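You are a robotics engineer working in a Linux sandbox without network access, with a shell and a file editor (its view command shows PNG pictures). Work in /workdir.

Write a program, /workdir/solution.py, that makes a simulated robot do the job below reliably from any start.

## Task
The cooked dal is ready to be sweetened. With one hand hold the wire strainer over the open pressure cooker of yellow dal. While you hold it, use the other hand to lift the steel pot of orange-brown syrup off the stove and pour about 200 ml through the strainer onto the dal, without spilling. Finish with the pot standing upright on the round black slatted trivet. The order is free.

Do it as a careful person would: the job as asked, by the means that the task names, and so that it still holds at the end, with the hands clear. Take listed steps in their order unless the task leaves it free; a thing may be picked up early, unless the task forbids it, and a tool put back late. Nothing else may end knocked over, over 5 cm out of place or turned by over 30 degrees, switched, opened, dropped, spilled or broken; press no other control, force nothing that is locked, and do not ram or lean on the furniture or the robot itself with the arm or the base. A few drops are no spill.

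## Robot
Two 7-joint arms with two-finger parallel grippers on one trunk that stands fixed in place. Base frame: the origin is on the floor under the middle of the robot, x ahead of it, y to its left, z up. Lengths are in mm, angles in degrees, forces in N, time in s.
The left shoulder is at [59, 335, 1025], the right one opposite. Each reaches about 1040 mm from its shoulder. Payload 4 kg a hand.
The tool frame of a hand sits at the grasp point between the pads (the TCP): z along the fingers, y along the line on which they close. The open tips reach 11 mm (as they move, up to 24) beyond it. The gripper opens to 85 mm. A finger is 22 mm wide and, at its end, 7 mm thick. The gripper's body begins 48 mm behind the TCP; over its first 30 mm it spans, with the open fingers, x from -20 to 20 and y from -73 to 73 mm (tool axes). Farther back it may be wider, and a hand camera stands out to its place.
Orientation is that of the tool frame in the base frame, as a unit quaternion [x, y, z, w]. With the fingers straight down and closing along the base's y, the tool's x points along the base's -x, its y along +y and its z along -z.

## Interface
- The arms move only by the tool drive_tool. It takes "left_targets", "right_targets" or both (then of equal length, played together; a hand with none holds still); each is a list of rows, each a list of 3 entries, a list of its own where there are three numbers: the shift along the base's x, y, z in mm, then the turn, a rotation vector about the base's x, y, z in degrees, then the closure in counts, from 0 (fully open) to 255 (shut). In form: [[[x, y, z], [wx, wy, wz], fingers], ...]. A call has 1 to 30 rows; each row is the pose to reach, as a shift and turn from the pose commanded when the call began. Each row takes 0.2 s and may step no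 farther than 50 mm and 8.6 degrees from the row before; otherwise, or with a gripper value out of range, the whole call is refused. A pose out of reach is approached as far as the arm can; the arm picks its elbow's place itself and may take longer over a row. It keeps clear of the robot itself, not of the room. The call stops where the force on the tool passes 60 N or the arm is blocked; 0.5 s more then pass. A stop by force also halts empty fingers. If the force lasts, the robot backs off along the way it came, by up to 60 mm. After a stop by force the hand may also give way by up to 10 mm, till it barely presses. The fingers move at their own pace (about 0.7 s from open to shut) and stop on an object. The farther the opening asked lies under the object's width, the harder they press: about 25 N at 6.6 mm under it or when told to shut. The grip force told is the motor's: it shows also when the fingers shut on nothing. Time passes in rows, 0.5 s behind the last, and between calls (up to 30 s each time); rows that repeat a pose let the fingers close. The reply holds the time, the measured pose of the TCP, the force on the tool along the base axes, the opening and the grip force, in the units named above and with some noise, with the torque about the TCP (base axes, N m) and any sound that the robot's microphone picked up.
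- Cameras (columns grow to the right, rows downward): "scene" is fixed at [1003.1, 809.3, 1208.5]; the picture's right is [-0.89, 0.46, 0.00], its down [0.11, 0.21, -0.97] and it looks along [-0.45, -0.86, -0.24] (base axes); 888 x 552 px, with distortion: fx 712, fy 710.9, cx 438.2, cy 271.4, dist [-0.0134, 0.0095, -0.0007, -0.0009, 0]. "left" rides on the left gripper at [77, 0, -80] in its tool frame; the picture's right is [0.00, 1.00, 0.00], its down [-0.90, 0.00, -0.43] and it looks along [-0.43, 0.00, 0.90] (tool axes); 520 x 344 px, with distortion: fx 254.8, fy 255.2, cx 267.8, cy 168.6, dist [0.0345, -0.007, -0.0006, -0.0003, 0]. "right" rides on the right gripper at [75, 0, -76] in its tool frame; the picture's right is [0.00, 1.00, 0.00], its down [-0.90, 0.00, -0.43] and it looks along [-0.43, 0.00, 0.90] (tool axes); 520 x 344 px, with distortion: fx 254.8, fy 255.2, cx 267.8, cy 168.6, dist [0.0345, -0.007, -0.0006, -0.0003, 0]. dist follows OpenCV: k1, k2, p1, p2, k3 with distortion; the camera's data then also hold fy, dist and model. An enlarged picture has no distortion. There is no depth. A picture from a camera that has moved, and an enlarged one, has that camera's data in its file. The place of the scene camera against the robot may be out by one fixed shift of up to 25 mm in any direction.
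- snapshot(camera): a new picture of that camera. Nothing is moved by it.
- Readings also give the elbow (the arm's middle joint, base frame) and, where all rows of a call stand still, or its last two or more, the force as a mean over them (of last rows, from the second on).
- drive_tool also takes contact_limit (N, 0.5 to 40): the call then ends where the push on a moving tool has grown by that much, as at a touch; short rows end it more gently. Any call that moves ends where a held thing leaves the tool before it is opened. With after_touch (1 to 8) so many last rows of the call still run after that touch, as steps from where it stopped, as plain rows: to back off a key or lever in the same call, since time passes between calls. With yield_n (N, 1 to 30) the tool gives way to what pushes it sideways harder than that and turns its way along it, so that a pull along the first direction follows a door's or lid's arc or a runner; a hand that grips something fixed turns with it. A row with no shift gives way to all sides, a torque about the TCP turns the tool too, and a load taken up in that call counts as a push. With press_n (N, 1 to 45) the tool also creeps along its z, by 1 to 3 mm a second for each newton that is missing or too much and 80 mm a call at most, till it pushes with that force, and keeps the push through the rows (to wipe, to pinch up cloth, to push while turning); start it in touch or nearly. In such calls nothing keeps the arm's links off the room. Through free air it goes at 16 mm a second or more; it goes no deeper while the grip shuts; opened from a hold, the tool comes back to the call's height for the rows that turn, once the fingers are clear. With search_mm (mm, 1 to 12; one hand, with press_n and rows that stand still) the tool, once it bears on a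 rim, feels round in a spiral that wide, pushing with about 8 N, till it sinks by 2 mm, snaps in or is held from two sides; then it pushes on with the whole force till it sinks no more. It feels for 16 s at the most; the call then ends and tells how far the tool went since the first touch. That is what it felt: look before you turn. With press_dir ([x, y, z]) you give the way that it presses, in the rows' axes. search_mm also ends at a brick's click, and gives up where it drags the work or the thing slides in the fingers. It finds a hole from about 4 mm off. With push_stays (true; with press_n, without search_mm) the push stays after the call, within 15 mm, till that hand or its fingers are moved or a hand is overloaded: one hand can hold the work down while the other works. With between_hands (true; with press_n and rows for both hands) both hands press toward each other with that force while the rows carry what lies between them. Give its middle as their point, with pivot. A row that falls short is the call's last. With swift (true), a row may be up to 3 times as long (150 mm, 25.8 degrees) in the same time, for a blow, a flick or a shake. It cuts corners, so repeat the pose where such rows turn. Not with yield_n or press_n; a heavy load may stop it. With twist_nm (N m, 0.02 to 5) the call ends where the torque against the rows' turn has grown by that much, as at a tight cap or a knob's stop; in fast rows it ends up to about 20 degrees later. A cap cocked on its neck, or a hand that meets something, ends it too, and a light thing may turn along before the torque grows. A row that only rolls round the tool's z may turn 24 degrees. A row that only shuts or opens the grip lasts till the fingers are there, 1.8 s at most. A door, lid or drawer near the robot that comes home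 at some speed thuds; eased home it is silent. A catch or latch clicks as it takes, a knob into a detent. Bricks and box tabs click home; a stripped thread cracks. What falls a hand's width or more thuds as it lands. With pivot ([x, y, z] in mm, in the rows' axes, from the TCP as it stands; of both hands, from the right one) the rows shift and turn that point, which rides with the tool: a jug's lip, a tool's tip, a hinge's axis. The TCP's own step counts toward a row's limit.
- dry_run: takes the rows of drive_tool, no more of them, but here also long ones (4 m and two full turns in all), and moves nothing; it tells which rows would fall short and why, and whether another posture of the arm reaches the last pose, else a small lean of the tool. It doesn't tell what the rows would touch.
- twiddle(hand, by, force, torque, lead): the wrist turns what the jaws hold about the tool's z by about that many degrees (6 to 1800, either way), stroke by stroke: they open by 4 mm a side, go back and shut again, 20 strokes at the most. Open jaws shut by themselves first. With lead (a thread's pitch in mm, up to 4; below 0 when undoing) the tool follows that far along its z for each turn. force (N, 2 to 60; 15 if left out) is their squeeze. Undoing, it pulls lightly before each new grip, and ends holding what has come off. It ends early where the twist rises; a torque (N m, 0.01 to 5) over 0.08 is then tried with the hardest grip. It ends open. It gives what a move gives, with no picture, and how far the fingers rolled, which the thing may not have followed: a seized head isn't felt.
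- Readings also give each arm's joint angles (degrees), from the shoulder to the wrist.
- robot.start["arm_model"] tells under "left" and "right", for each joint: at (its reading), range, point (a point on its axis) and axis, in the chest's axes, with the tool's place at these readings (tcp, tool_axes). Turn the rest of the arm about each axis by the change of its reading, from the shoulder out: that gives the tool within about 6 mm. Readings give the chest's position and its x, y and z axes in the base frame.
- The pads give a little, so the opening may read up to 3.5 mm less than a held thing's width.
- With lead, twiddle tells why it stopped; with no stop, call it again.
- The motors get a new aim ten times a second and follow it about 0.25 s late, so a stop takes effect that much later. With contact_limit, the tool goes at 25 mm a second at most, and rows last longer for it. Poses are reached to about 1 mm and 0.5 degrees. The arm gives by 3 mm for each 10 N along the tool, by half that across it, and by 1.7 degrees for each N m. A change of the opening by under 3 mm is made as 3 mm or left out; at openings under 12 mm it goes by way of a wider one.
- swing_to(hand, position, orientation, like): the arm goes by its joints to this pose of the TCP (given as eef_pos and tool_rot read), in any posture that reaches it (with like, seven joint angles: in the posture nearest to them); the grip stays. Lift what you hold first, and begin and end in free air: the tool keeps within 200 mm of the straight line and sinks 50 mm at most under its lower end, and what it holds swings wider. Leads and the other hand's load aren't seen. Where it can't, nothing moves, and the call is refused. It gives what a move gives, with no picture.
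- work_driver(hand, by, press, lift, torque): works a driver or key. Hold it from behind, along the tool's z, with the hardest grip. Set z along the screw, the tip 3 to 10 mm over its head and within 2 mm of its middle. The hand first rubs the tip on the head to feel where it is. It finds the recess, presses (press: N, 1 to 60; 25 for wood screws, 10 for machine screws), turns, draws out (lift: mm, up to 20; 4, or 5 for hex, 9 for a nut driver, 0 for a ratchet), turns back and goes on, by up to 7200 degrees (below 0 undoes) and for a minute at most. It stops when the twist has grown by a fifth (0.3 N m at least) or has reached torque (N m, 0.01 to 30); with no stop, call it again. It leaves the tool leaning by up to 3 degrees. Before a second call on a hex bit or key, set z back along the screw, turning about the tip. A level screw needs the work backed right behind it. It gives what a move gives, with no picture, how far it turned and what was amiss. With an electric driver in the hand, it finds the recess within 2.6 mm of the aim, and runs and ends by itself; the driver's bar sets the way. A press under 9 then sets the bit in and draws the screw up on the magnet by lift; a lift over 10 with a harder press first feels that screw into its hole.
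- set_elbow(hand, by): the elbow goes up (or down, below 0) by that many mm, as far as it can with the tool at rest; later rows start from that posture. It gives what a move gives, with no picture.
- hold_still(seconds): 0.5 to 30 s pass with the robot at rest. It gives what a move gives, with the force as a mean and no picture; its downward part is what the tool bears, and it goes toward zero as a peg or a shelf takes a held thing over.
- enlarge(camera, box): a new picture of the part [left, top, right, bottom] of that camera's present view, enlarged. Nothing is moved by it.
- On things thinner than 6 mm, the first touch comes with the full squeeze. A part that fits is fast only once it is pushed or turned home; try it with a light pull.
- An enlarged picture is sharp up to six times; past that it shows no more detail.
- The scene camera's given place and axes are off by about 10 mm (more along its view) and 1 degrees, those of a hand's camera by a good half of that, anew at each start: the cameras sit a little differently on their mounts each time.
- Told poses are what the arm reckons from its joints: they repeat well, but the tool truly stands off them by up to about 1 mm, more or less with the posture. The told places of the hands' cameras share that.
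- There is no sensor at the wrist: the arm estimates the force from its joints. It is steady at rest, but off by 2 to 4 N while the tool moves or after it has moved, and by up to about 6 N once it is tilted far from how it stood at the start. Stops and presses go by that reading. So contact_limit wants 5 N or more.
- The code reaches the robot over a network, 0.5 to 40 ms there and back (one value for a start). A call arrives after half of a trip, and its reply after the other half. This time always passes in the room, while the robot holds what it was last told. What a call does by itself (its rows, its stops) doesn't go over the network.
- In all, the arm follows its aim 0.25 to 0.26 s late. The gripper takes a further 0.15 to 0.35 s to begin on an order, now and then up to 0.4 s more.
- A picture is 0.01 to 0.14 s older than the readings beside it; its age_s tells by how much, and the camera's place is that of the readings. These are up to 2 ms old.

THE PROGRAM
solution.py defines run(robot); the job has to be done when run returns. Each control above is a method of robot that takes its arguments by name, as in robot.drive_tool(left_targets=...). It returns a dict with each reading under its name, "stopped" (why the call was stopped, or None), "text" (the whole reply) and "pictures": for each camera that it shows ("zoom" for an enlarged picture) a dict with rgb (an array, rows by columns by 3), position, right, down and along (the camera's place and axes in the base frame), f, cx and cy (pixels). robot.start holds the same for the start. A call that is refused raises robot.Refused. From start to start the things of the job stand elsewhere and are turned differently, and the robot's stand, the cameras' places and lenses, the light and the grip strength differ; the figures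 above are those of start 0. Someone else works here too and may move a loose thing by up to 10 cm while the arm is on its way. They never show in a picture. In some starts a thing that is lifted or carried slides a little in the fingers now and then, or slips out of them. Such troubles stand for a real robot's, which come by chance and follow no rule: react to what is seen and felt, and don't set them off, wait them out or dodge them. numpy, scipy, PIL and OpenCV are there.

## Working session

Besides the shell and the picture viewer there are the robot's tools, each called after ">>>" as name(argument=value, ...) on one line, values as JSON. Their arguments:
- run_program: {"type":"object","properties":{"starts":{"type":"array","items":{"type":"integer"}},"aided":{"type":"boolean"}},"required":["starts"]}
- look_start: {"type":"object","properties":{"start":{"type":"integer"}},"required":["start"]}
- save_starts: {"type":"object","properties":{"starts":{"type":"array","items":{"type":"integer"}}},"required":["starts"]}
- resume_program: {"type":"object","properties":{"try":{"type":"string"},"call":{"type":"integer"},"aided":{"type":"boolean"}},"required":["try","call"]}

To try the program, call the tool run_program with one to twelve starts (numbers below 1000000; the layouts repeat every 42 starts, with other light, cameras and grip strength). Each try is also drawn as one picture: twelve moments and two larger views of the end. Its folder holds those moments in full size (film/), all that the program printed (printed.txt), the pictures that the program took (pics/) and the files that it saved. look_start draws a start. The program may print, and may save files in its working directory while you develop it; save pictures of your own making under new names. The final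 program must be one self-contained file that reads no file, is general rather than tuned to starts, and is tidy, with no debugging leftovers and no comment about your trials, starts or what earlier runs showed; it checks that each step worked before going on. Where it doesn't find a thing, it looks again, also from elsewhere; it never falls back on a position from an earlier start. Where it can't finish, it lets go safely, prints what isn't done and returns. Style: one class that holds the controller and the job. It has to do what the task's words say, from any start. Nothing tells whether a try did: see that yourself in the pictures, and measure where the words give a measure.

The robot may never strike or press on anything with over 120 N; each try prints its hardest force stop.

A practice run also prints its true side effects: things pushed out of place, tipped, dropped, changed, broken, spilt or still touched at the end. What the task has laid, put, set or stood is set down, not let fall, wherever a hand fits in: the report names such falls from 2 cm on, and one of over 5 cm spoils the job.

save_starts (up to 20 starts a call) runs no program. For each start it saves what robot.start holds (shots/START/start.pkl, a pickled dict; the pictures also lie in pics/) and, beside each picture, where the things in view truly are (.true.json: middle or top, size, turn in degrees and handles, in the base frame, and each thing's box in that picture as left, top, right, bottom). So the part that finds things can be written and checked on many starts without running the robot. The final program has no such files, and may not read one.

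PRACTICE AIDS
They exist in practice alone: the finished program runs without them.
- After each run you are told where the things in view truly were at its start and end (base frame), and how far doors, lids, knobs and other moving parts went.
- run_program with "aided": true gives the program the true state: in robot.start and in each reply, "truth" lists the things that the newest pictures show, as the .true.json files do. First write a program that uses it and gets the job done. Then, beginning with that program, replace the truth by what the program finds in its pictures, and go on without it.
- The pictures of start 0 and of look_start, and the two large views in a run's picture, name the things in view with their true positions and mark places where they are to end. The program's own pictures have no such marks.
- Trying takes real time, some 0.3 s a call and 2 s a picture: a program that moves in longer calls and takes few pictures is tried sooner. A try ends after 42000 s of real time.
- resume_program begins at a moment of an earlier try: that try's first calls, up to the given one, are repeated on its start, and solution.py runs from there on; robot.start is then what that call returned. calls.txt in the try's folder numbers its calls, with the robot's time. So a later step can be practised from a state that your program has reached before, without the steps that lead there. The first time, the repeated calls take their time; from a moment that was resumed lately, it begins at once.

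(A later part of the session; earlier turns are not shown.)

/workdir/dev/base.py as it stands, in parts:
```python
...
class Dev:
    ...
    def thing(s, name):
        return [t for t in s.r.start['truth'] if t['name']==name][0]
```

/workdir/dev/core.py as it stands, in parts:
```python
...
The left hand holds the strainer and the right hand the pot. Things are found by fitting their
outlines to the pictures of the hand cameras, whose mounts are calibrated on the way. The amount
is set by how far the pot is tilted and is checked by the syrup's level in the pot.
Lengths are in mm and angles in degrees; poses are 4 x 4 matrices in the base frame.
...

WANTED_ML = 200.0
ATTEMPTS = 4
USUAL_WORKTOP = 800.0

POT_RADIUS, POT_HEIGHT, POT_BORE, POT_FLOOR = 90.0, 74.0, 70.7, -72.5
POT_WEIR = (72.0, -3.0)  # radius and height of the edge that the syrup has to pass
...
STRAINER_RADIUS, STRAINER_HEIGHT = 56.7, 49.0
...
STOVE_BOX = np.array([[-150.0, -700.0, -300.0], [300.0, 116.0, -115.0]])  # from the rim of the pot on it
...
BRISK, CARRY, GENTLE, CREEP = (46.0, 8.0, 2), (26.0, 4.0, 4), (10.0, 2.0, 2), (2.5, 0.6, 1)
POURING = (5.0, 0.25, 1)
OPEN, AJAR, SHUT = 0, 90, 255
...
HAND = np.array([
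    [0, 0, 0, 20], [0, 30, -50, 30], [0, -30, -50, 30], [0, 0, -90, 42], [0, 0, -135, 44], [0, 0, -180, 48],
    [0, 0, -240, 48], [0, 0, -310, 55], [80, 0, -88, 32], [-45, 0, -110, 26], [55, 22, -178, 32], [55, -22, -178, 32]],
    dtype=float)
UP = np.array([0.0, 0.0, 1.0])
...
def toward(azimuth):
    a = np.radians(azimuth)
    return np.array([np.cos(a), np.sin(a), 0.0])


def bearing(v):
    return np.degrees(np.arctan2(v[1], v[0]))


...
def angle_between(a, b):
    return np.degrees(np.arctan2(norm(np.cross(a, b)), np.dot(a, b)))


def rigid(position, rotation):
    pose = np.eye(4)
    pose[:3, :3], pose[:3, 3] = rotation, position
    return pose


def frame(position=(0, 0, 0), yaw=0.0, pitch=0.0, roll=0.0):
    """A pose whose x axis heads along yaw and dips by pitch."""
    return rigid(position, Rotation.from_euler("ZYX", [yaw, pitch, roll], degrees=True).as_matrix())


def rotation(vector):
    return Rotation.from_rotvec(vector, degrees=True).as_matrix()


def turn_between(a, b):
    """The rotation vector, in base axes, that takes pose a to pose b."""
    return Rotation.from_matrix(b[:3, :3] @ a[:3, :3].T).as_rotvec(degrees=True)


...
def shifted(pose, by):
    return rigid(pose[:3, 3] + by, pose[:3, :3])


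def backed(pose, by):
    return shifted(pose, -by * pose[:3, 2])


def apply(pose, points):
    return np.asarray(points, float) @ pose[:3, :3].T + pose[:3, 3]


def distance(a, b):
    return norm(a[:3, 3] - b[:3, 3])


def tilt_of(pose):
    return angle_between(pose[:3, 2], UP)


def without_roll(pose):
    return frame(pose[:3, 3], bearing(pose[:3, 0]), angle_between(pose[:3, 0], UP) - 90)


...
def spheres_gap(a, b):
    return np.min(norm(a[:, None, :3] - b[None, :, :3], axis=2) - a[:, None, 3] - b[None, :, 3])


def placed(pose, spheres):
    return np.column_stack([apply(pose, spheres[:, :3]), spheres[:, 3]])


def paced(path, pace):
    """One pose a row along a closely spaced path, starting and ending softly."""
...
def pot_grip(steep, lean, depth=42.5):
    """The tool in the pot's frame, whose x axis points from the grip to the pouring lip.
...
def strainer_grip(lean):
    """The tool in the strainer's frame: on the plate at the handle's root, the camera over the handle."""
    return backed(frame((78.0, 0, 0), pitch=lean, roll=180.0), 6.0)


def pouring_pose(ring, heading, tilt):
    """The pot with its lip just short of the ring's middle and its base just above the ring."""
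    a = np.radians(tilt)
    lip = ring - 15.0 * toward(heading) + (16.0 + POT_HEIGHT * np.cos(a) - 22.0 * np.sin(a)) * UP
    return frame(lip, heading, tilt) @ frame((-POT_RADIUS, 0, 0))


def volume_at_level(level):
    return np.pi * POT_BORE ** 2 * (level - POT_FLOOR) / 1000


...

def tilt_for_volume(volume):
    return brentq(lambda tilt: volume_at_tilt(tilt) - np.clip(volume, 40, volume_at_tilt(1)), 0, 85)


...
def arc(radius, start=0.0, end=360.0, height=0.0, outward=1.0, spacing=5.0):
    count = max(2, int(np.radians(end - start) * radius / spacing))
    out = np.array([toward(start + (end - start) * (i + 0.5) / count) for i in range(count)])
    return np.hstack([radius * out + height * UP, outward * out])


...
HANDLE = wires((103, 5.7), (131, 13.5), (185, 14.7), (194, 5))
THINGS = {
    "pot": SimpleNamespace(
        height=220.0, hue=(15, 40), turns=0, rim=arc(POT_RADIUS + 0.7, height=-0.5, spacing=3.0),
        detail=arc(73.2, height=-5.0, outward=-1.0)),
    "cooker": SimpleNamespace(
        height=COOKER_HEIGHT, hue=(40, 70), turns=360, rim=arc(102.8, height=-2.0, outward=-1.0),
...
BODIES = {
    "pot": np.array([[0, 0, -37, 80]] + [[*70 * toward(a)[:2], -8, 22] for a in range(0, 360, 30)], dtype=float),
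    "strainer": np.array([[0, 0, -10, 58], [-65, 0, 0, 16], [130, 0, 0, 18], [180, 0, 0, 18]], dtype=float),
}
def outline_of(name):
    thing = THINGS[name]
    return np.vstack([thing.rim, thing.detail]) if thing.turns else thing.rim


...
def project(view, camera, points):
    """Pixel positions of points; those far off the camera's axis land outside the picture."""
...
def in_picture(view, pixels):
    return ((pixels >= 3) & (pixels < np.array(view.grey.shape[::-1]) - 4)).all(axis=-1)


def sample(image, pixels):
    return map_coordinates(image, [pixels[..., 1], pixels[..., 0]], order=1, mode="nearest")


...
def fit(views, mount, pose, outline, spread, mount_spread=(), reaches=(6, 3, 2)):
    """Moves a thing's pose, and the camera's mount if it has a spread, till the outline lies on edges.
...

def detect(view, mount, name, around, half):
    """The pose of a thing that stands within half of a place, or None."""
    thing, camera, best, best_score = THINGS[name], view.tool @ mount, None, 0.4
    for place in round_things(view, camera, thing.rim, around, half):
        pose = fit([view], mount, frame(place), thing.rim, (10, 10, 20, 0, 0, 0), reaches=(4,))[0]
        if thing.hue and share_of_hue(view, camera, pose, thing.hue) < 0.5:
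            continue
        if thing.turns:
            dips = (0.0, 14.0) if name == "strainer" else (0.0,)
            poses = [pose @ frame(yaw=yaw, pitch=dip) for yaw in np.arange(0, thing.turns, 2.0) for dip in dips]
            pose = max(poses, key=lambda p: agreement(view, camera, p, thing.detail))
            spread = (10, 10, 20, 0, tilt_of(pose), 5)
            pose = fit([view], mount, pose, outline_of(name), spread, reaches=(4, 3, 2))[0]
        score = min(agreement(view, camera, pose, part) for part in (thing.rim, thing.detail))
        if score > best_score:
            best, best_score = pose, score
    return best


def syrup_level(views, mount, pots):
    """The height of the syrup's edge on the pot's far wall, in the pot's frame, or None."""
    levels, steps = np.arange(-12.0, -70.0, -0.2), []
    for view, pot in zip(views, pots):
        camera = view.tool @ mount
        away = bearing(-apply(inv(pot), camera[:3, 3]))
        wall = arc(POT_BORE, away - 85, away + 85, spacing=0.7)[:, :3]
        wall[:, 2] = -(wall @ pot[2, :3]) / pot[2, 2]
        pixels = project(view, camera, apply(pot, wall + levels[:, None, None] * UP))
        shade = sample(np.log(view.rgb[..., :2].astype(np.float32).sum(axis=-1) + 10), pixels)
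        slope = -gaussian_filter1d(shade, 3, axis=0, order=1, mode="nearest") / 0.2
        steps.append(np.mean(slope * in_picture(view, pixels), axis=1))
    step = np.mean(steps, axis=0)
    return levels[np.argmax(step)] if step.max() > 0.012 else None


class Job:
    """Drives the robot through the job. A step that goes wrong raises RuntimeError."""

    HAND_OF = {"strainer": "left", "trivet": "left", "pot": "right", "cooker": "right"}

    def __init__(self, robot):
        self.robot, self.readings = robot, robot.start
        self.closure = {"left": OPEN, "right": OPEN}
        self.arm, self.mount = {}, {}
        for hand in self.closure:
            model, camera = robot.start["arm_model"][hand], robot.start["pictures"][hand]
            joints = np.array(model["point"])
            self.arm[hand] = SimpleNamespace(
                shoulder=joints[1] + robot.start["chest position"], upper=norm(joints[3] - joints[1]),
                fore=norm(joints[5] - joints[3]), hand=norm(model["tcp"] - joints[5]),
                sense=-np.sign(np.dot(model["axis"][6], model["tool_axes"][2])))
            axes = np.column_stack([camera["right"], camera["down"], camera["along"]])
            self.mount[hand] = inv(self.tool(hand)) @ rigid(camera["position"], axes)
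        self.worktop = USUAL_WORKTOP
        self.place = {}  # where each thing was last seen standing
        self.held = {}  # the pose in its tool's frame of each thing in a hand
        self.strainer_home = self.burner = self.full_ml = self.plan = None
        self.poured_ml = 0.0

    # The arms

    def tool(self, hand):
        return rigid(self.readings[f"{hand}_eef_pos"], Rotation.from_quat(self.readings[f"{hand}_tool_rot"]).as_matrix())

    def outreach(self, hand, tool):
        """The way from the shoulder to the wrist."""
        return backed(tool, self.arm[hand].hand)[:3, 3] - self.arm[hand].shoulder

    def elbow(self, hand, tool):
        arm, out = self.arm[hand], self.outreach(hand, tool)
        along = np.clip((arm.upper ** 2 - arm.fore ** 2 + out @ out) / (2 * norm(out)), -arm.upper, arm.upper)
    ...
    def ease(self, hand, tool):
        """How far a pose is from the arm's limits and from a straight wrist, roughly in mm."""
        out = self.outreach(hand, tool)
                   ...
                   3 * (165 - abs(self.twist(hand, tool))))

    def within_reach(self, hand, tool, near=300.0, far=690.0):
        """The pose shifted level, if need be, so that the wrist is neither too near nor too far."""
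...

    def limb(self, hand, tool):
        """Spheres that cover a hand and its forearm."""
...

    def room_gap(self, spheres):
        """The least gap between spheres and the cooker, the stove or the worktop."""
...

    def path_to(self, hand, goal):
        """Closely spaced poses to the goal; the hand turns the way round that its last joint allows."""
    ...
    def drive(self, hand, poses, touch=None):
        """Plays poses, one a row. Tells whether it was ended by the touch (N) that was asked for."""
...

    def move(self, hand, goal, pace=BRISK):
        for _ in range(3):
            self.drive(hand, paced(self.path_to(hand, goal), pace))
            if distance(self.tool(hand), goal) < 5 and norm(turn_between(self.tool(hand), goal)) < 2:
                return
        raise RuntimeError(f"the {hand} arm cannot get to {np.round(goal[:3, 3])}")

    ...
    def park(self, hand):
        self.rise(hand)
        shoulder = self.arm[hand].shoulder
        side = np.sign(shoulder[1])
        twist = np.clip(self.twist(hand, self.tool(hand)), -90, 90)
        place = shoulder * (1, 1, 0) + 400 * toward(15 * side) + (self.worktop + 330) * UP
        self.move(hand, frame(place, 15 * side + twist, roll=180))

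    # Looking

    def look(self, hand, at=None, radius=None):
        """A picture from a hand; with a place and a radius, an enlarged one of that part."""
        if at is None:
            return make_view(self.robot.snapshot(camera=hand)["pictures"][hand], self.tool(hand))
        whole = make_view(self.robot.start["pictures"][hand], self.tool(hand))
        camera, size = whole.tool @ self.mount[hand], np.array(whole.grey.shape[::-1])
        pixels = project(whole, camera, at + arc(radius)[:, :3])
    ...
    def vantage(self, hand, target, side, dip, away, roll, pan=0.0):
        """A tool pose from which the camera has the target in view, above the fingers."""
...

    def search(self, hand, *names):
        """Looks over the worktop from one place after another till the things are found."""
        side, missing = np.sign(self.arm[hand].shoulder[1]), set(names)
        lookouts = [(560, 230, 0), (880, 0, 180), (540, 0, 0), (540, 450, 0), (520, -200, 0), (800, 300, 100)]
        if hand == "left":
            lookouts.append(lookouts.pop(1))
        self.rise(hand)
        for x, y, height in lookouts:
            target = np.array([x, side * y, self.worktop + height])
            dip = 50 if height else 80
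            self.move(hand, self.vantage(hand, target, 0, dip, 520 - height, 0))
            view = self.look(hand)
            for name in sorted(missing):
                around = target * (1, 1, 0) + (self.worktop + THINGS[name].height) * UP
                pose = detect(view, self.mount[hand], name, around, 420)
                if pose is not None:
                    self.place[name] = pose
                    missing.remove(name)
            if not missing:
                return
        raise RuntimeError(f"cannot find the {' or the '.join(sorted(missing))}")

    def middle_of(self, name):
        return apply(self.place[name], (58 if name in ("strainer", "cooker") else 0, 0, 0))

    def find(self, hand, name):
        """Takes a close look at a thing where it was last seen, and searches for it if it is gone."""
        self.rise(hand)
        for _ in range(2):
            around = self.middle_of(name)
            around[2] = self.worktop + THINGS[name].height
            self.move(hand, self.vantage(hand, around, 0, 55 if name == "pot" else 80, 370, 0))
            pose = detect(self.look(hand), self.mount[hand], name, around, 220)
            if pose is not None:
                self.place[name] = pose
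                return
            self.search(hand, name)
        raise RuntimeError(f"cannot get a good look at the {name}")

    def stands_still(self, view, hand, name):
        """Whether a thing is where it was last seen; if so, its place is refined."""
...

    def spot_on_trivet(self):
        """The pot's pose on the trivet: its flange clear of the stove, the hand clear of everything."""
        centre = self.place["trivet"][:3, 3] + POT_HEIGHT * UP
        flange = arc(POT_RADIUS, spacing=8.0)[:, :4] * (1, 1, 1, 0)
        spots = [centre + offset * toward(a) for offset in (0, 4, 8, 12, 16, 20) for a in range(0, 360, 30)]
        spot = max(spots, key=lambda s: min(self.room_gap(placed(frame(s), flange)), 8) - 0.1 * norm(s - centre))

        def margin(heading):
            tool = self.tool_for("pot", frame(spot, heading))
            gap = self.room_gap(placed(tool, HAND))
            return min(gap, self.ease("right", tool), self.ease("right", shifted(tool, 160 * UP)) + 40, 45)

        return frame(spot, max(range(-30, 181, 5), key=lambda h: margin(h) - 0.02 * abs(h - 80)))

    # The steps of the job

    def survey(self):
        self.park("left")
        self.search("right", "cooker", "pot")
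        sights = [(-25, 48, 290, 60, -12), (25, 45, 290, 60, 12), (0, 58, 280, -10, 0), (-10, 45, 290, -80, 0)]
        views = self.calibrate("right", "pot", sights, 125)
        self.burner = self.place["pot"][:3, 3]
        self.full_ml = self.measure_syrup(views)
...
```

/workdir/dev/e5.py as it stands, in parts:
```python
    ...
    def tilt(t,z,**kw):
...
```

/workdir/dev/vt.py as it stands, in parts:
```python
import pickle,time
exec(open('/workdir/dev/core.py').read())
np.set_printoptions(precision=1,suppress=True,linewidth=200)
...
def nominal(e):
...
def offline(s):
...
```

```bash
cd /workdir; cp dev/core.py dev/core_v1.py; python3 - <<'E'
s=open('dev/core.py').read()
head=s[:s.index('class Job:')]
head=head.replace('''outlines to the pictures of the hand cameras, whose mounts are calibrated on the way. The amount
is set by how far the pot is tilted and is checked by the syrup's level in the pot.''','''outlines to the pictures of the hand cameras, whose mounts are calibrated on the way. The pot is
tilted step by step, and the syrup's level in it tells how much has been poured.''')
head=head.replace('''WANTED_ML = 200.0
ATTEMPTS = 4
USUAL_WORKTOP = 800.0
''','''WANTED_ML, SHORT_ML = 200.0, 25.0
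HEAD_ML, TAIL_ML = 90.0, 35.0  # how far the tilt may run ahead of the flow, and beyond the amount
AFTERFLOW_ML = 10.0
TROUBLES = 8
USUAL_WORKTOP = 800.0
''')
head=head.replace('POURING = (5.0, 0.25, 1)','TIPPING, POURING = (14.0, 3.0, 2), (5.0, 0.9, 1)')
head=head.replace('lip = ring - 15.0 * toward(heading)','lip = ring - 12.0 * toward(heading)')
a=head.index('def volume_at_level'); b=head.index('def tilt_for_volume')
head=head[:a]+'''def volume_under(level, tilt):
    """The syrup (ml) in a tilted pot whose axis meets the surface at the given height."""
    x = np.linspace(-POT_BORE, POT_BORE, 201)
    depth = np.maximum(level - POT_FLOOR + x * np.tan(np.radians(tilt)), 0)
    return np.sum(2 * np.sqrt(np.maximum(POT_BORE ** 2 - x ** 2, 0)) * depth) * (x[1] - x[0]) / 1000


def volume_at_tilt(tilt):
    """The most that the pot can hold at a tilt."""
    return volume_under(POT_WEIR[1] - POT_WEIR[0] * np.tan(np.radians(tilt)), tilt)


'''+head[b:]
head=head.replace('''def detect(view, mount, name, around, half):
    """The pose of a thing that stands within half of a place, or None."""''','''def detect(view, mount, name, around, half):
    """The pose of a thing that stands within half of a place, or None. A wide search goes by colour too."""''')
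head=head.replace('if thing.hue and share_of_hue','if half > 200 and thing.hue and share_of_hue')
a=head.index('def syrup_level')
head=head[:a]+'''def syrup_level(views, mount, pots):
    """The height in the pot's frame at which the surface, seen on the far wall, meets its axis; or None."""
    levels, steps = np.arange(-12.0, -95.0, -0.2), []
    for view, pot in zip(views, pots):
        camera = view.tool @ mount
        away = bearing(-apply(inv(pot), camera[:3, 3]))
        wall = arc(POT_BORE, away - 85, away + 85, spacing=0.7)[:, :3]
        wall[:, 2] = -(wall @ pot[2, :3]) / pot[2, 2]
        lines = wall + levels[:, None, None] * UP
        pixels = project(view, camera, apply(pot, lines))
        shade = sample(np.log(view.rgb[..., :2].astype(np.float32).sum(axis=-1) + 10), pixels)
        slope = -gaussian_filter1d(shade, 3, axis=0, order=1, mode="nearest") / 0.2
        on_wall = (lines[..., 2] > POT_FLOOR + 2) & (lines[..., 2] < -10)
        steps.append(np.mean(slope * on_wall * in_picture(view, pixels), axis=1))
    step = np.mean(steps, axis=0)
    return levels[np.argmax(step)] if step.max() > 0.012 else None


'''
job='''class Job:
    """Drives the robot through the job. A step that goes wrong raises RuntimeError."""

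    HAND_OF = {"strainer": "left", "trivet": "left", "pot": "right", "cooker": "right"}

    def __init__(self, robot):
        self.robot, self.readings = robot, robot.start
        self.closure = {"left": OPEN, "right": OPEN}
        self.arm, self.mount = {}, {}
        for hand in self.closure:
            model, camera = robot.start["arm_model"][hand], robot.start["pictures"][hand]
            joints = np.array(model["point"])
            self.arm[hand] = SimpleNamespace(
                shoulder=joints[1] + robot.start["chest position"], upper=norm(joints[3] - joints[1]),
                fore=norm(joints[5] - joints[3]), hand=norm(model["tcp"] - joints[5]),
                sense=-np.sign(np.dot(model["axis"][6], model["tool_axes"][2])))
            axes = np.column_stack([camera["right"], camera["down"], camera["along"]])
            self.mount[hand] = inv(self.tool(hand)) @ rigid(camera["position"], axes)
        self.worktop = USUAL_WORKTOP
        self.place = {}  # where each thing was last seen standing
        self.held = {}  # the pose in its tool's frame of each thing in a hand
        self.disturbed = set()  # things that have to be found anew before they are taken
        self.strainer_home = self.burner = self.plan = None
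        self.full_ml = self.left_ml = 0.0
        self.pouring_begun = self.pot_on_trivet = False
        self.strainer_at_home = True

'''
body=s[s.index('    # The arms'):s.index('    def move(self')]
job+=body+'''    def move(self, hand, goal, pace=BRISK, slack=5.0):
        for _ in range(3):
            self.drive(hand, paced(self.path_to(hand, goal), pace))
            if distance(self.tool(hand), goal) < slack and norm(turn_between(self.tool(hand), goal)) < 0.4 * slack:
                return
        raise RuntimeError(f"the {hand} arm cannot get to {np.round(goal[:3, 3])}")

    def pass_by(self, hand, goal, pace=BRISK):
        """Moves to a way point, or as near to it as the arm can come."""
        slack = 8.0 if hand == "right" and "pot" in self.held else 30.0
        self.move(hand, self.within_reach(hand, goal, 200.0, 712.0), pace, slack)

    def lift_to(self, hand, height, pace=BRISK):
        lift = height - self.tool(hand)[2, 3]
        if lift > 5:
            self.pass_by(hand, shifted(self.tool(hand), lift * UP), pace)

    def feel_toward(self, hand, goal, pace, force, slack):
        """Moves till the goal or a touch, twice if the touch comes early; tells whether it got near."""
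        for _ in range(2):
            self.drive(hand, paced(self.path_to(hand, goal), pace), touch=force)
            if distance(self.tool(hand), goal) < slack:
                return True
        return False

    def set_fingers(self, hand, *closures):
        self.closure[hand] = closures[-1]
        rows = [[[0, 0, 0], [0, 0, 0], closure] for closure in closures]
        self.readings = self.robot.drive_tool(**{f"{hand}_targets": rows})

    def wait(self, seconds):
        self.readings = self.robot.hold_still(seconds=seconds)
        self.check_loads()

    def has_hold(self, hand):
        return 6.0 < self.readings[f"{hand}_gripper_width"] < 22.0

    def check_loads(self):
        for name in list(self.held):
            if not self.has_hold(self.HAND_OF[name]):
                self.place[name] = self.pose_of(name)
                del self.held[name]
                raise RuntimeError(f"the {name} slipped out of the fingers")

    def rise(self, hand):
        """Takes an empty hand straight up, over everything on the worktop, and opens it."""
        self.lift_to(hand, self.worktop + 290)
        if self.closure[hand] != OPEN:
            self.set_fingers(hand, OPEN)

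    def stand_back(self, hand):
        """Takes a hand, with what it holds, out of the other's way."""
        if hand == "right" and "pot" in self.held:
            self.lift_to(hand, self.tool_for("pot", self.plan.staging)[2, 3], CARRY)
            self.pass_by(hand, self.tool_for("pot", self.plan.staging), CARRY)
        elif hand == "left" and "strainer" in self.held:
            self.carry_over("strainer", self.strainer_home, self.place["cooker"][2, 3] + 85)
        else:
            self.rise(hand)
            shoulder = self.arm[hand].shoulder
            side = np.sign(shoulder[1])
            twist = np.clip(self.twist(hand, self.tool(hand)), -90, 90)
            place = shoulder * (1, 1, 0) + 400 * toward(15 * side) + (self.worktop + 330) * UP
            self.pass_by(hand, frame(place, 15 * side + twist, roll=180))

    def carry_over(self, name, pose, height):
        """Lifts a thing to a height and carries it level to above a pose."""
        hand, above = self.HAND_OF[name], self.tool_for(name, shifted(pose, (height - pose[2, 3]) * UP))
        self.lift_to(hand, above[2, 3], CARRY)
        self.pass_by(hand, above, CARRY)

'''
job+=s[s.index('    # Looking'):s.index('    def search(self')]
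job+='''    def search(self, hand, *names):
        """Looks over the worktop from one place after another till the things are found."""
        side, missing = np.sign(self.arm[hand].shoulder[1]), set(names)
        lookouts = [(560, 230, 0), (880, 0, 180), (540, 0, 0), (540, 450, 0), (520, -200, 0), (800, 300, 100)]
        if hand == "left":
            lookouts.append(lookouts.pop(1))
        self.rise(hand)
        for x, y, height in lookouts:
            target = np.array([x, side * y, self.worktop + height])
            self.pass_by(hand, self.vantage(hand, target, 0, 50 if height else 80, 520 - height, 0))
            view = self.look(hand)
            for name in sorted(missing):
                around = target * (1, 1, 0) + (self.worktop + THINGS[name].height) * UP
                pose = detect(view, self.mount[hand], name, around, 420)
                if pose is not None:
                    self.place[name] = pose
                    missing.remove(name)
            if not missing:
                return
        raise RuntimeError(f"cannot find the {' or the '.join(sorted(missing))}")

    def middle_of(self, name):
        return apply(self.place[name], (58 if name in ("strainer", "cooker") else 0, 0, 0))

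    def find(self, name):
        """Takes a close look at a thing where it was last seen, and searches for it if it is gone."""
        hand = self.HAND_OF[name]
        self.rise(hand)
        for _ in range(2):
            around = self.middle_of(name)
            on_stove = name == "pot" and around[0] > self.burner[0] + STOVE_BOX[0, 0]
            around[2] = self.worktop + (POT_HEIGHT if name == "pot" and not on_stove else THINGS[name].height)
            self.pass_by(hand, self.vantage(hand, around, 0, 55 if on_stove else 80, 370, 0))
            pose = detect(self.look(hand), self.mount[hand], name, around, 200)
            if pose is not None:
                self.place[name] = pose
                return
            self.search(hand, name)
        raise RuntimeError(f"cannot get a good look at the {name}")

    def stands_still(self, view, hand, name, least=0.5):
        """Whether a thing is where it was last seen; if so, its place is refined."""
        rocking = 5 if tilt_of(self.place[name]) > 5 else 0
        spread = (6, 6, 1, rocking, 0, 2 if THINGS[name].turns else 0)
        pose, _, share = fit([view], self.mount[hand], self.place[name], outline_of(name), spread, reaches=(9, 5, 3, 2))
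        if share < least or distance(pose, self.place[name]) > 9:
            return False
        self.place[name] = without_roll(pose)
        return True

    def calibrate(self, name, sights, radius):
        """Fits a camera's mount and a thing's pose to views from several sides, and returns the views."""
        hand, seen = self.HAND_OF[name], []
        for sight in sights:
            self.pass_by(hand, self.vantage(hand, self.middle_of(name), *sight))
            view = self.look(hand, self.middle_of(name), radius)
            pose = detect(view, self.mount[hand], name, self.place[name][:3, 3], 60)
            if pose is not None:
                seen.append((view, pose))
        if len(seen) >= 3:
            views, poses = zip(*seen)
            spread = (20, 20, 20, 0.3, 0.3 + tilt_of(poses[0]) / 3, 5 if THINGS[name].turns else 0)
            start = rigid(np.mean(poses, axis=0)[:3, 3], poses[0][:3, :3])
            pose, mount, share = fit(views, self.mount[hand], start, outline_of(name), spread,
                                     mount_spread=(4, 4, 10, 0.6, 0.6, 0.6), reaches=(22, 12, 6, 3, 2, 2))
            if share > 0.6:
                self.place[name], self.mount[hand] = pose, mount
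                return views
        raise RuntimeError(f"cannot measure where the {name} is")

    def pose_of(self, name):
        return self.tool(self.HAND_OF[name]) @ self.held[name]

    def tool_for(self, name, pose):
        return pose @ inv(self.held[name])

    def check_seat(self, name):
        """Measures how a thing sits in the fingers now, and returns the picture."""
        hand = self.HAND_OF[name]
        view, outline = self.look(hand), HANDLE if name == "strainer" else outline_of(name)
        spread = (4, 1, 4, 2, 6, 1) if name == "strainer" else (8, 8, 8, 4, 4, 0)
        turns = [(0, 0, 0)] + [turn for a in (3.5, -3.5, 7, -7) for turn in ((a, 0, 0), (0, a, 0))]
        best_share, best = 0.45, None
        for turn in turns + [(0, a, 0) for a in (12, -12, 18, -18)]:
            guess = view.tool @ rigid((0, 0, 0), rotation(turn)) @ self.held[name]
            pose, _, share = fit([view], self.mount[hand], guess, outline, spread, reaches=(7, 3, 2))
            if share > best_share + 0.05:
                best_share, best = share, pose
            if share > 0.82:
                break
        if best is None:
            raise RuntimeError(f"cannot see how the {name} sits in the fingers")
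        self.held[name] = inv(view.tool) @ best
        return view

    def measure_syrup(self, views, pots):
        level = syrup_level(views, self.mount["right"], pots)
        if level is None:
            raise RuntimeError("cannot see the syrup's level")
        return volume_under(level, tilt_of(pots[0]))

    def gauge(self):
        """The syrup in the pot that the hand holds."""
        view = self.check_seat("pot")
        return self.measure_syrup([view], [self.pose_of("pot")])

    # Planning

    def plan_pour(self):
        """Where to hold the strainer and from which side to pour, with both arms at ease and apart."""
        cooker, options = self.place["cooker"][:3, 3], []
        grip = inv(self.held["pot"]) if "pot" in self.held else self.grip_for_pot()[1]
        steepest = tilt_for_volume(self.full_ml - WANTED_ML - TAIL_ML)
        for offset, handle, heading in product((0, 15, 30), range(60, 121, 10), range(70, 131, 10)):
            ring = cooker + offset * toward(bearing(self.arm["left"].shoulder - cooker)) + 27 * UP
            staging = frame((*(ring - (POT_RADIUS + 130) * toward(heading))[:2], self.burner[2] + 28), heading)
            left = self.tool_for("strainer", frame(ring, handle))
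            rights = [pot @ grip for pot in (staging, *(pouring_pose(ring, heading, t) for t in (0, steepest)))]
            gap = spheres_gap(self.limb("left", left), self.limb("right", rights[-1]))
            margin = min(self.ease("left", left), gap - 40, *(self.ease("right", right) for right in rights))
            score = min(margin, 25) + 0.1 * margin - 0.2 * offset - 0.05 * abs(heading - handle)
            options.append((score, SimpleNamespace(ring=ring, handle=handle, heading=heading, staging=staging)))
        self.plan = max(options, key=lambda option: option[0])[1]

    def strainer_over_cooker(self, lift=0.0):
        return self.tool_for("strainer", frame(self.plan.ring + lift * UP, self.plan.handle))

    def make_way(self, grip, *tools):
        """Holds the strainer as near over the cooker as the way of the right arm and the pot allows."""
        stops = [np.vstack([self.limb("right", tool), placed(tool @ inv(grip), BODIES["pot"])]) for tool in tools]
        way = np.vstack([a + t * (b - a) for a, b in zip(stops, stops[1:]) for t in np.linspace(0, 1, 8)])
        for aside in range(0, 601, 20):
            goal = self.within_reach("left", shifted(self.strainer_over_cooker(50), (0, aside, 0)), 240.0, 705.0)
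            strainer = placed(goal @ self.held["strainer"], BODIES["strainer"])
            if spheres_gap(self.limb("left", goal), way) > 70 and spheres_gap(strainer, way) > 25:
                break
        self.lift_to("left", goal[2, 3], CARRY)
        self.pass_by("left", goal, CARRY)

    def grip_for_pot(self):
        """The firmest grip on the standing pot that the arm can reach and lift."""
        centre, options = self.place["pot"][:3, 3], []
        outward = bearing(centre - self.arm["right"].shoulder)
        slants = ((64, 35), (63, 35), (62, 35), (62, 38), (61, 38), (60, 40))
        for aside, slant in product((0, 25, -25, 50, -50, 75), slants):
            grip = pot_grip(*slant)
            heading = outward + aside - bearing(-backed(grip, self.arm["right"].hand)[:3, 3])
            tool = frame(centre, heading) @ grip
            margin = min(self.ease("right", tool), self.ease("right", backed(tool, 65)), self.room_gap(placed(tool, HAND)))
            options.append((min(margin, 7), tool, grip))
        return max(options, key=lambda option: option[0])[1:]

    def grip_for_strainer(self):
        """The grip with the most lean that the hand has room for: lean gives reach at the cooker."""
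        def margin(lean):
            tool = self.place["strainer"] @ strainer_grip(lean)
            return min(self.room_gap(placed(tool, HAND[1:])), self.ease("left", tool) + 10, 20)

        grip = strainer_grip(max((25, 20, 15, 10, 5, 0), key=margin))
        return self.place["strainer"] @ grip, grip

'''
job+=s[s.index('    def spot_on_trivet'):s.index('    # The steps of the job')]
job+='''    # Taking and leaving

    def take(self, name, grip_for, stand_off):
        """Brings the open fingers round a thing, looking again on the way, and shuts them."""
        hand = self.HAND_OF[name]
        self.disturbed.add(name)
        ready = backed(grip_for()[0], stand_off)
        self.rise(hand)
        self.closure[hand] = AJAR
        if ready[2, 3] < self.worktop + 230:
            self.pass_by(hand, shifted(ready, (self.worktop + 240 - ready[2, 3]) * UP))
        self.pass_by(hand, ready, CARRY)
        if not self.stands_still(self.look(hand), hand, name):
            raise RuntimeError(f"the {name} is no longer where it was")
        goal, grip = grip_for()
        self.move(hand, backed(goal, 45), GENTLE)
        if self.feel_toward(hand, goal, GENTLE, 9, 3) and self.stands_still(self.look(hand), hand, name):
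            self.set_fingers(hand, 150, 185, SHUT, SHUT)
            if self.has_hold(hand):
                self.held[name] = inv(grip)
                return
        self.let_go(name)
        raise RuntimeError(f"the {name} was not between the fingers")

    def lift_off(self, name, *shifts):
        """Lifts a thing a little; if it does not follow the fingers, it is set down again."""
        hand, seat = self.HAND_OF[name], self.held[name]
        path = [shifted(self.tool(hand), by) for by in (0 * UP, *shifts)]
        self.drive(hand, paced(path, (5.0, 1.0, 2)))
        self.check_seat(name)
        if angle_between(seat[:3, 2], self.held[name][:3, 2]) > 8:
            self.drive(hand, paced(path[::-1], (5.0, 1.0, 2)))
            self.let_go(name)
            raise RuntimeError(f"the {name} turned in the fingers")

    def let_go(self, name):
        hand = self.HAND_OF[name]
        if name in self.held:
            self.place[name] = self.pose_of(name)
            del self.held[name]
        if self.closure[hand] != AJAR:
            self.set_fingers(hand, 185, 150, AJAR, AJAR)
        self.pass_by(hand, backed(self.tool(hand), 65), GENTLE)

    def lower_onto(self, name, pose, press):
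        """Lowers a thing till it stands at a pose; tells whether nothing stopped it sooner."""
        hand = self.HAND_OF[name]
        self.check_seat(name)
        self.move(hand, self.tool_for(name, shifted(pose, 12 * UP)), GENTLE)
        return self.feel_toward(hand, self.tool_for(name, shifted(pose, -press * UP)), CREEP, 7, press + 5)

    # The steps of the job

    def survey(self):
        self.stand_back("left")
        self.search("right", "cooker", "pot")
        sights = [(-25, 48, 290, 60, -12), (25, 45, 290, 60, 12), (0, 58, 280, -10, 0), (-10, 45, 290, -80, 0)]
        views = self.calibrate("pot", sights, 125)
        self.burner = self.place["pot"][:3, 3]
        pots = [fit([view], self.mount["right"], self.place["pot"], outline_of("pot"), (3, 3, 3, 0, 0, 0))[0]
                for view in views]
        self.full_ml = self.left_ml = self.measure_syrup(views, pots)
        self.find("cooker")
        self.stand_back("right")
        self.search("left", "strainer", "trivet")
        sights = [(0, 85, 300, -10, 0), (60, 62, 300, 20, 0), (-60, 62, 300, -20, 0), (0, 80, 320, 100, 0)]
        self.calibrate("strainer", sights, 190)
        self.worktop = self.place["strainer"][2, 3] - STRAINER_HEIGHT * np.cos(np.radians(2 * tilt_of(self.place["strainer"])))
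        self.find("trivet")
        self.strainer_home = self.place["strainer"]

    def take_strainer(self):
        if "strainer" in self.disturbed:
            self.stand_back("right")
            self.find("strainer")
        self.take("strainer", self.grip_for_strainer, 70)
        self.strainer_at_home = False
        self.lift_off("strainer", 20 * UP)

    def take_pot(self):
        if "pot" in self.disturbed:
            self.stand_back("left")
            self.find("pot")
        if "strainer" in self.held:
            self.plan_pour()
            tool, grip = self.grip_for_pot()
            self.make_way(grip, self.tool("right"), backed(tool, 65), tool, self.plan.staging @ grip)
        self.take("pot", self.grip_for_pot, 65)
        inward = toward(bearing(-self.outreach("right", self.tool("right"))))
        self.lift_off("pot", 16 * UP, 30 * UP + 14 * inward)

    def line_up(self):
        """Brings the strainer into the cooker's mouth and the pot's lip over the strainer."""
        self.plan_pour()
        self.make_way(inv(self.held["pot"]), self.tool("right"), self.tool_for("pot", self.plan.staging))
        self.stand_back("right")
        self.pass_by("left", self.strainer_over_cooker(50), CARRY)
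        if not self.stands_still(self.check_seat("strainer"), "left", "cooker"):
            self.pass_by("left", self.strainer_over_cooker(200), CARRY)
            before = self.place["cooker"]
            seen = detect(self.look("left"), self.mount["left"], "cooker", before[:3, 3], 200)
            if seen is None:
                self.stand_back("left")
                raise RuntimeError("cannot see the cooker under the strainer")
            if distance(seen, before) > 9:
                self.place["cooker"] = seen
                raise RuntimeError("the cooker is no longer where it was")
            self.pass_by("left", self.strainer_over_cooker(50), CARRY)
        self.move("left", self.strainer_over_cooker(), GENTLE)
        self.check_seat("pot")
        self.move("right", self.tool_for("pot", pouring_pose(self.plan.ring, self.plan.heading, 0)), CARRY)

    def steady_strainer(self):
        """Brings the strainer back under the lip if it has slid in the fingers."""
        self.check_seat("strainer")
        if norm(self.pose_of("strainer")[:3, 3] - self.plan.ring) > 6:
            self.move("left", self.strainer_over_cooker(), GENTLE)

    def tilt_pot(self, end, pace):
        start = tilt_of(self.pose_of("pot"))
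        tilts = np.linspace(start, end, int(abs(end - start) / 2) + 2)[1:]
        path = [self.tool_for("pot", pouring_pose(self.plan.ring, self.plan.heading, tilt)) for tilt in tilts]
        self.drive("right", paced([self.tool("right")] + path, pace))

    def pour(self):
        """Tilts the pot on, a little ahead of the flow, till its level has sunk by the amount."""
        self.steady_strainer()
        self.check_seat("pot")
        try:
            self.tilt_pot(tilt_for_volume(self.left_ml + 160), TIPPING)
            self.left_ml = self.gauge()
            if not self.pouring_begun:
                self.full_ml, self.pouring_begun = self.left_ml, True
            aim = self.full_ml - WANTED_ML
            self.steady_strainer()
            self.tilt_pot(tilt_for_volume(self.left_ml + 20), GENTLE)
            for _ in range(16):
                if self.left_ml < aim + AFTERFLOW_ML:
                    break
                self.tilt_pot(tilt_for_volume(max(self.left_ml - HEAD_ML, aim - TAIL_ML)), POURING)
                self.steady_strainer()
                self.left_ml = self.gauge()
        finally:
            if "pot" in self.held:
                self.tilt_pot(0, TIPPING)
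        self.wait(2)
        self.left_ml = self.gauge()

    def return_strainer(self):
        self.stand_back("right")
        self.check_seat("strainer")
        self.stand_back("left")
        self.pass_by("left", self.tool_for("strainer", shifted(self.strainer_home, 50 * UP)), CARRY)
        if not self.lower_onto("strainer", self.strainer_home, 0.5):
            raise RuntimeError("something is in the strainer's place")
        self.let_go("strainer")
        self.strainer_at_home = True
        self.rise("left")

    def watch_trivet(self):
        """Aims the left camera at the trivet from the side that the pot leaves free, and returns its picture."""
        centre = self.place["trivet"][:3, 3]
        self.rise("left")
        self.pass_by("left", self.vantage("left", centre, -90 - bearing(centre - self.arm["left"].shoulder), 42, 400, 0))
        return self.look("left", centre, 150)

    def set_pot_down(self):
        self.stand_back("right")
        self.watch_trivet()
        self.check_seat("pot")
        spot = self.spot_on_trivet()
        self.carry_over("pot", spot, self.plan.staging[2, 3])
        self.move("right", self.tool_for("pot", shifted(spot, 50 * UP)), CARRY)
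        self.look("left", self.place["trivet"][:3, 3], 150)
        if not self.lower_onto("pot", spot, 7):
            raise RuntimeError("something is in the pot's way")
        self.look("left", self.place["trivet"][:3, 3], 150)
        self.let_go("pot")
        self.rise("right")
        self.look("left", self.place["trivet"][:3, 3] + 40 * UP, 150)
        self.pot_on_trivet = True

    def poured_ml(self):
        return self.full_ml - self.left_ml

    def work(self):
        """Does what is left of the job."""
        if self.strainer_home is None:
            self.survey()
        for _ in range(3):
            if self.poured_ml() > WANTED_ML - SHORT_ML:
                break
            if "strainer" not in self.held:
                self.take_strainer()
            if "pot" not in self.held:
                self.take_pot()
            self.line_up()
            self.pour()
        self.put_away()

    def put_away(self):
        if not self.strainer_at_home:
            if "strainer" not in self.held:
                self.take_strainer()
            self.return_strainer()
        if not self.pot_on_trivet:
            if "pot" not in self.held:
                self.take_pot()
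            self.set_pot_down()

    def keep_trying(self, task, times):
        for _ in range(times):
            try:
                task()
                return True
            except (RuntimeError, self.robot.Refused) as trouble:
                print(f"Trouble: {trouble}.")
        return False

    def run(self):
        self.keep_trying(self.work, TROUBLES)
'''
open('dev/core.py','w').write(head+job)
E
cat > dev/p1.py <<'E'
exec(open('/workdir/dev/vt.py').read())
def pe(j,h,a,b):
    j.tool=lambda hand:a
    j.readings=dict(j.readings); j.readings[h+'_joint angles']=[0]*6+[j.arm[h].sense*j.twist(h,a)]
    return min(j.ease(h,p) for p in j.path_to(h,b))
for s in range(40):
    j=offline(s); j.full_ml=485; t0=time.time()
    tool,g=j.grip_for_strainer(); lean=angle_between(tool[:3,2],-UP); o=f'{s:2d} lean {lean:.0f} gap {j.room_gap(placed(tool,HAND[1:])):.0f} e {j.ease("left",tool):.0f}'
    j.held['strainer']=inv(g); j.plan_pour(); p=j.plan; o+=f' | off {norm(p.ring[:2]-j.place["cooker"][:2,3]):.0f} h {p.handle} psi {p.heading} e {j.ease("left",j.strainer_over_cooker()):.0f}'
    tool,g=j.grip_for_pot(); o+=f' | pot r {norm(j.outreach("right",tool)):.0f} e {j.ease("right",tool):.0f} z {g[2,2]:.2f} h {bearing((tool@inv(g))[:3,0]):.0f}'
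    j.held['pot']=inv(g); st=j.tool_for('pot',p.staging); o+=f' st {j.ease("right",st):.0f} path {pe(j,"right",j.within_reach("right",shifted(tool,30*UP),200,700),st):.0f}'
    sp=j.spot_on_trivet(); t=j.tool_for('pot',sp); ab=j.tool_for('pot',shifted(sp,(p.staging[2,3]-sp[2,3])*UP)); o+=f' | tri {j.place["trivet"][:2,3].round().astype(int)} off {norm(sp[:2,3]-j.place["trivet"][:2,3]):.0f} h {bearing(sp[:3,0]):.0f} gap {j.room_gap(placed(t,HAND)):.0f} e {j.ease("right",t):.0f} path {pe(j,"right",st,ab):.0f}'
    c=j.place['trivet'][:3,3]; w=j.vantage("left", c, -90 - bearing(c - j.arm["left"].shoulder), 42, 400, 0)
    o+=f' | watch e {j.ease("left",w):.0f} gap {spheres_gap(j.limb("left",w),np.vstack([j.limb("right",ab),placed(ab@j.held["pot"],BODIES["pot"])])):.0f} {j.room_gap(placed(w,HAND)):.0f}'
    print(o)
E
python3 dev/p1.py
```

```text
 0 lean 25 gap 68 e 139 | off 0 h 100 psi 100 e 68 | pot r 708 e 7 z -0.72 h 66 st 121 path 15 | tri [695 188] off 20 h 50 gap 47 e 99 path 6 | watch e 39 gap 128 157
 1 lean 25 gap 68 e 119 | off 0 h 100 psi 100 e 109 | pot r 698 e 17 z -0.74 h 65 st 146 path 15 | tri [671 285] off 0 h 75 gap 57 e 60 path 22 | watch e 37 gap 121 156
 2 lean 0 gap 13 e 114 | off 0 h 90 psi 90 e 35 | pot r 651 e 64 z -0.74 h 66 st 121 path 32 | tri [636 253] off 0 h 75 gap 57 e 47 path 7 | watch e 17 gap 137 157
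 3 lean 25 gap 68 e 92 | off 0 h 100 psi 100 e 32 | pot r 595 e 49 z -0.74 h 64 st 81 path 31 | tri [588  87] off 16 h 65 gap 57 e 46 path 0 | watch e 43 gap 160 158
 4 lean 25 gap 68 e 56 | off 0 h 90 psi 90 e 95 | pot r 638 e 66 z -0.74 h 63 st 135 path 34 | tri [633  64] off 12 h 30 gap 47 e 123 path 0 | watch e 43 gap 159 158
 5 lean 0 gap 13 e 124 | off 15 h 110 psi 110 e 31 | pot r 637 e 65 z -0.74 h 63 st 118 path 48 | tri [642 251] off 0 h 75 gap 57 e 46 path 20 | watch e 19 gap 136 156
 6 lean 20 gap 21 e 60 | off 0 h 100 psi 100 e 108 | pot r 671 e 44 z -0.74 h 69 st 130 path 34 | tri [503 364] off 0 h 80 gap 57 e 71 path 7 | watch e -22 gap 141 156
 7 lean 25 gap 33 e 126 | off 0 h 90 psi 90 e 91 | pot r 671 e 44 z -0.74 h 69 st 130 path 34 | tri [635 145] off 16 h 65 gap 50 e 51 path 4 | watch e 14 gap 160 158
 8 lean 25 gap 68 e 116 | off 15 h 110 psi 100 e 28 | pot r 679 e 36 z -0.74 h 62 st 63 path 26 | tri [674 290] off 0 h 80 gap 57 e 46 path 26 | watch e 40 gap 120 156
 9 lean 0 gap 13 e 113 | off 0 h 90 psi 90 e 37 | pot r 651 e 64 z -0.74 h 66 st 121 path 32 | tri [511 342] off 0 h 80 gap 57 e 64 path 2 | watch e -24 gap 148 157
10 lean 5 gap 23 e 144 | off 0 h 100 psi 100 e 36 | pot r 629 e 62 z -0.74 h 70 st 139 path 37 | tri [497 377] off 0 h 80 gap 57 e 76 path 4 | watch e -21 gap 135 156
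11 lean 25 gap 68 e 111 | off 0 h 100 psi 100 e 99 | pot r 651 e 64 z -0.74 h 66 st 145 path 48 | tri [635 271] off 0 h 75 gap 57 e 53 path 18 | watch e 21 gap 132 156
12 lean 25 gap 68 e 90 | off 0 h 100 psi 90 e 79 | pot r 628 e 61 z -0.74 h 70 st 149 path 31 | tri [591 182] off 20 h 70 gap 57 e 51 path 2 | watch e 10 gap 152 158
13 lean 25 gap 56 e 113 | off 0 h 90 psi 90 e 81 | pot r 698 e 17 z -0.74 h 65 st 149 path 15 | tri [687 322] off 0 h 80 gap 57 e 53 path 14 | watch e 54 gap 109 156
14 lean 0 gap 13 e 94 | off 0 h 90 psi 90 e 100 | pot r 629 e 62 z -0.74 h 70 st 84 path 22 | tri [592 321] off 0 h 80 gap 57 e 53 path 3 | watch e 9 gap 128 156
15 lean 0 gap 13 e 92 | off 0 h 90 psi 90 e 104 | pot r 628 e 61 z -0.74 h 70 st 83 path 22 | tri [580 189] off 8 h 40 gap 54 e 111 path 0 | watch e 11 gap 157 158
16 lean 25 gap 68 e 122 | off 0 h 100 psi 100 e 110 | pot r 695 e 20 z -0.74 h 65 st 139 path 15 | tri [670 150] off 0 h 35 gap 51 e 81 path 8 | watch e 21 gap 151 158
17 lean 25 gap 68 e 100 | off 0 h 90 psi 90 e 91 | pot r 654 e 61 z -0.74 h 66 st 142 path 35 | tri [636 297] off 0 h 80 gap 57 e 46 path 9 | watch e 22 gap 127 156
18 lean 25 gap 54 e 110 | off 0 h 100 psi 100 e 63 | pot r 652 e 63 z -0.74 h 66 st 120 path 47 | tri [632 264] off 0 h 75 gap 57 e 50 path 15 | watch e 16 gap 135 156
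19 lean 0 gap 13 e 124 | off 15 h 110 psi 110 e 31 | pot r 637 e 65 z -0.74 h 63 st 118 path 48 | tri [632 188] off 0 h 65 gap 57 e 61 path 12 | watch e 8 gap 154 158
20 lean 25 gap 68 e 104 | off 30 h 100 psi 100 e 19 | pot r 640 e 67 z -0.74 h 62 st 66 path 46 | tri [535 -62] off 0 h 60 gap 57 e 50 path -0 | watch e 91 gap 158 158
21 lean 25 gap 68 e 61 | off 0 h 100 psi 100 e 111 | pot r 670 e 45 z -0.74 h 69 st 130 path 35 | tri [515 172] off 0 h 60 gap 49 e 85 path 1 | watch e 26 gap 158 158
22 lean 25 gap 36 e 54 | off 0 h 100 psi 100 e 100 | pot r 651 e 64 z -0.74 h 66 st 145 path 42 | tri [620 277] off 0 h 75 gap 57 e 54 path 12 | watch e 11 gap 136 156
23 lean 0 gap 13 e 112 | off 0 h 90 psi 90 e 39 | pot r 652 e 63 z -0.74 h 66 st 121 path 32 | tri [617 305] off 0 h 80 gap 57 e 48 path 8 | watch e 14 gap 129 156
24 lean 0 gap 13 e 93 | off 0 h 90 psi 90 e 102 | pot r 628 e 61 z -0.74 h 70 st 83 path 22 | tri [577 162] off 8 h 30 gap 49 e 94 path 0 | watch e 20 gap 154 158
25 lean 0 gap 13 e 114 | off 0 h 90 psi 90 e 36 | pot r 651 e 64 z -0.74 h 66 st 121 path 32 | tri [642 361] off 0 h 80 gap 57 e 52 path 9 | watch e 40 gap 107 156
26 lean 0 gap 13 e 113 | off 0 h 90 psi 90 e 38 | pot r 653 e 62 z -0.74 h 66 st 121 path 33 | tri [550 332] off 0 h 80 gap 57 e 58 path 4 | watch e -11 gap 140 156
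27 lean 0 gap 13 e 117 | off 0 h 110 psi 110 e 51 | pot r 700 e 15 z -0.70 h 69 st 126 path 15 | tri [691 182] off 20 h 45 gap 46 e 82 path -1 | watch e 34 gap 132 155
28 lean 0 gap 13 e 127 | off 15 h 110 psi 110 e 33 | pot r 699 e 16 z -0.74 h 65 st 106 path 15 | tri [676 214] off 0 h 70 gap 57 e 51 path 25 | watch e 30 gap 137 157
29 lean 25 gap 68 e 91 | off 0 h 90 psi 90 e 93 | pot r 635 e 64 z -0.74 h 63 st 136 path 33 | tri [629  45] off 8 h 20 gap 45 e 92 path 0 | watch e 49 gap 160 158
30 lean 15 gap 25 e 142 | off 0 h 90 psi 120 e 81 | pot r 651 e 64 z -0.74 h 66 st 79 path 52 | tri [632 291] off 0 h 75 gap 57 e 59 path 19 | watch e 22 gap 127 156
31 lean 25 gap 32 e 51 | off 0 h 90 psi 90 e 85 | pot r 672 e 43 z -0.74 h 69 st 131 path 33 | tri [526 404] off 0 h 80 gap 57 e 70 path 4 | watch e -3 gap 113 155
32 lean 25 gap 68 e 120 | off 0 h 100 psi 100 e 63 | pot r 608 e 53 z -0.74 h 67 st 116 path 34 | tri [593 197] off 0 h 70 gap 57 e 50 path 5 | watch e 4 gap 160 158
33 lean 20 gap 72 e 17 | off 0 h 100 psi 100 e 59 | pot r 634 e 64 z -0.74 h 63 st 136 path 46 | tri [560 305] off 0 h 80 gap 57 e 49 path 12 | watch e -10 gap 146 157
34 lean 25 gap 68 e -9 | off 0 h 100 psi 100 e 46 | pot r 652 e 63 z -0.74 h 66 st 101 path 45 | tri [635 302] off 0 h 80 gap 57 e 48 path 16 | watch e 24 gap 125 156
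35 lean 0 gap 21 e 125 | off 0 h 110 psi 110 e 26 | pot r 670 e 45 z -0.74 h 69 st 115 path 35 | tri [577 395] off 0 h 80 gap 57 e 57 path 18 | watch e 17 gap 108 155
36 lean 25 gap 68 e 120 | off 0 h 100 psi 100 e 62 | pot r 637 e 65 z -0.74 h 63 st 112 path 42 | tri [624 183] off 0 h 65 gap 57 e 60 path 6 | watch e 2 gap 158 158
37 lean 25 gap 68 e 75 | off 0 h 100 psi 110 e 78 | pot r 590 e 47 z -0.74 h 64 st 117 path 35 | tri [580 261] off 0 h 75 gap 57 e 52 path 9 | watch e -8 gap 154 157
38 lean 0 gap 13 e 118 | off 0 h 110 psi 110 e 47 | pot r 702 e 13 z -0.70 h 69 st 124 path 15 | tri [685 179] off 16 h 35 gap 54 e 53 path -2 | watch e 31 gap 141 157
39 lean 25 gap 68 e 116 | off 0 h 100 psi 100 e 59 | pot r 708 e 7 z -0.72 h 66 st 109 path 15 | tri [681 381] off 0 h 90 gap 57 e 27 path -8 | watch e 63 gap 99 157
```

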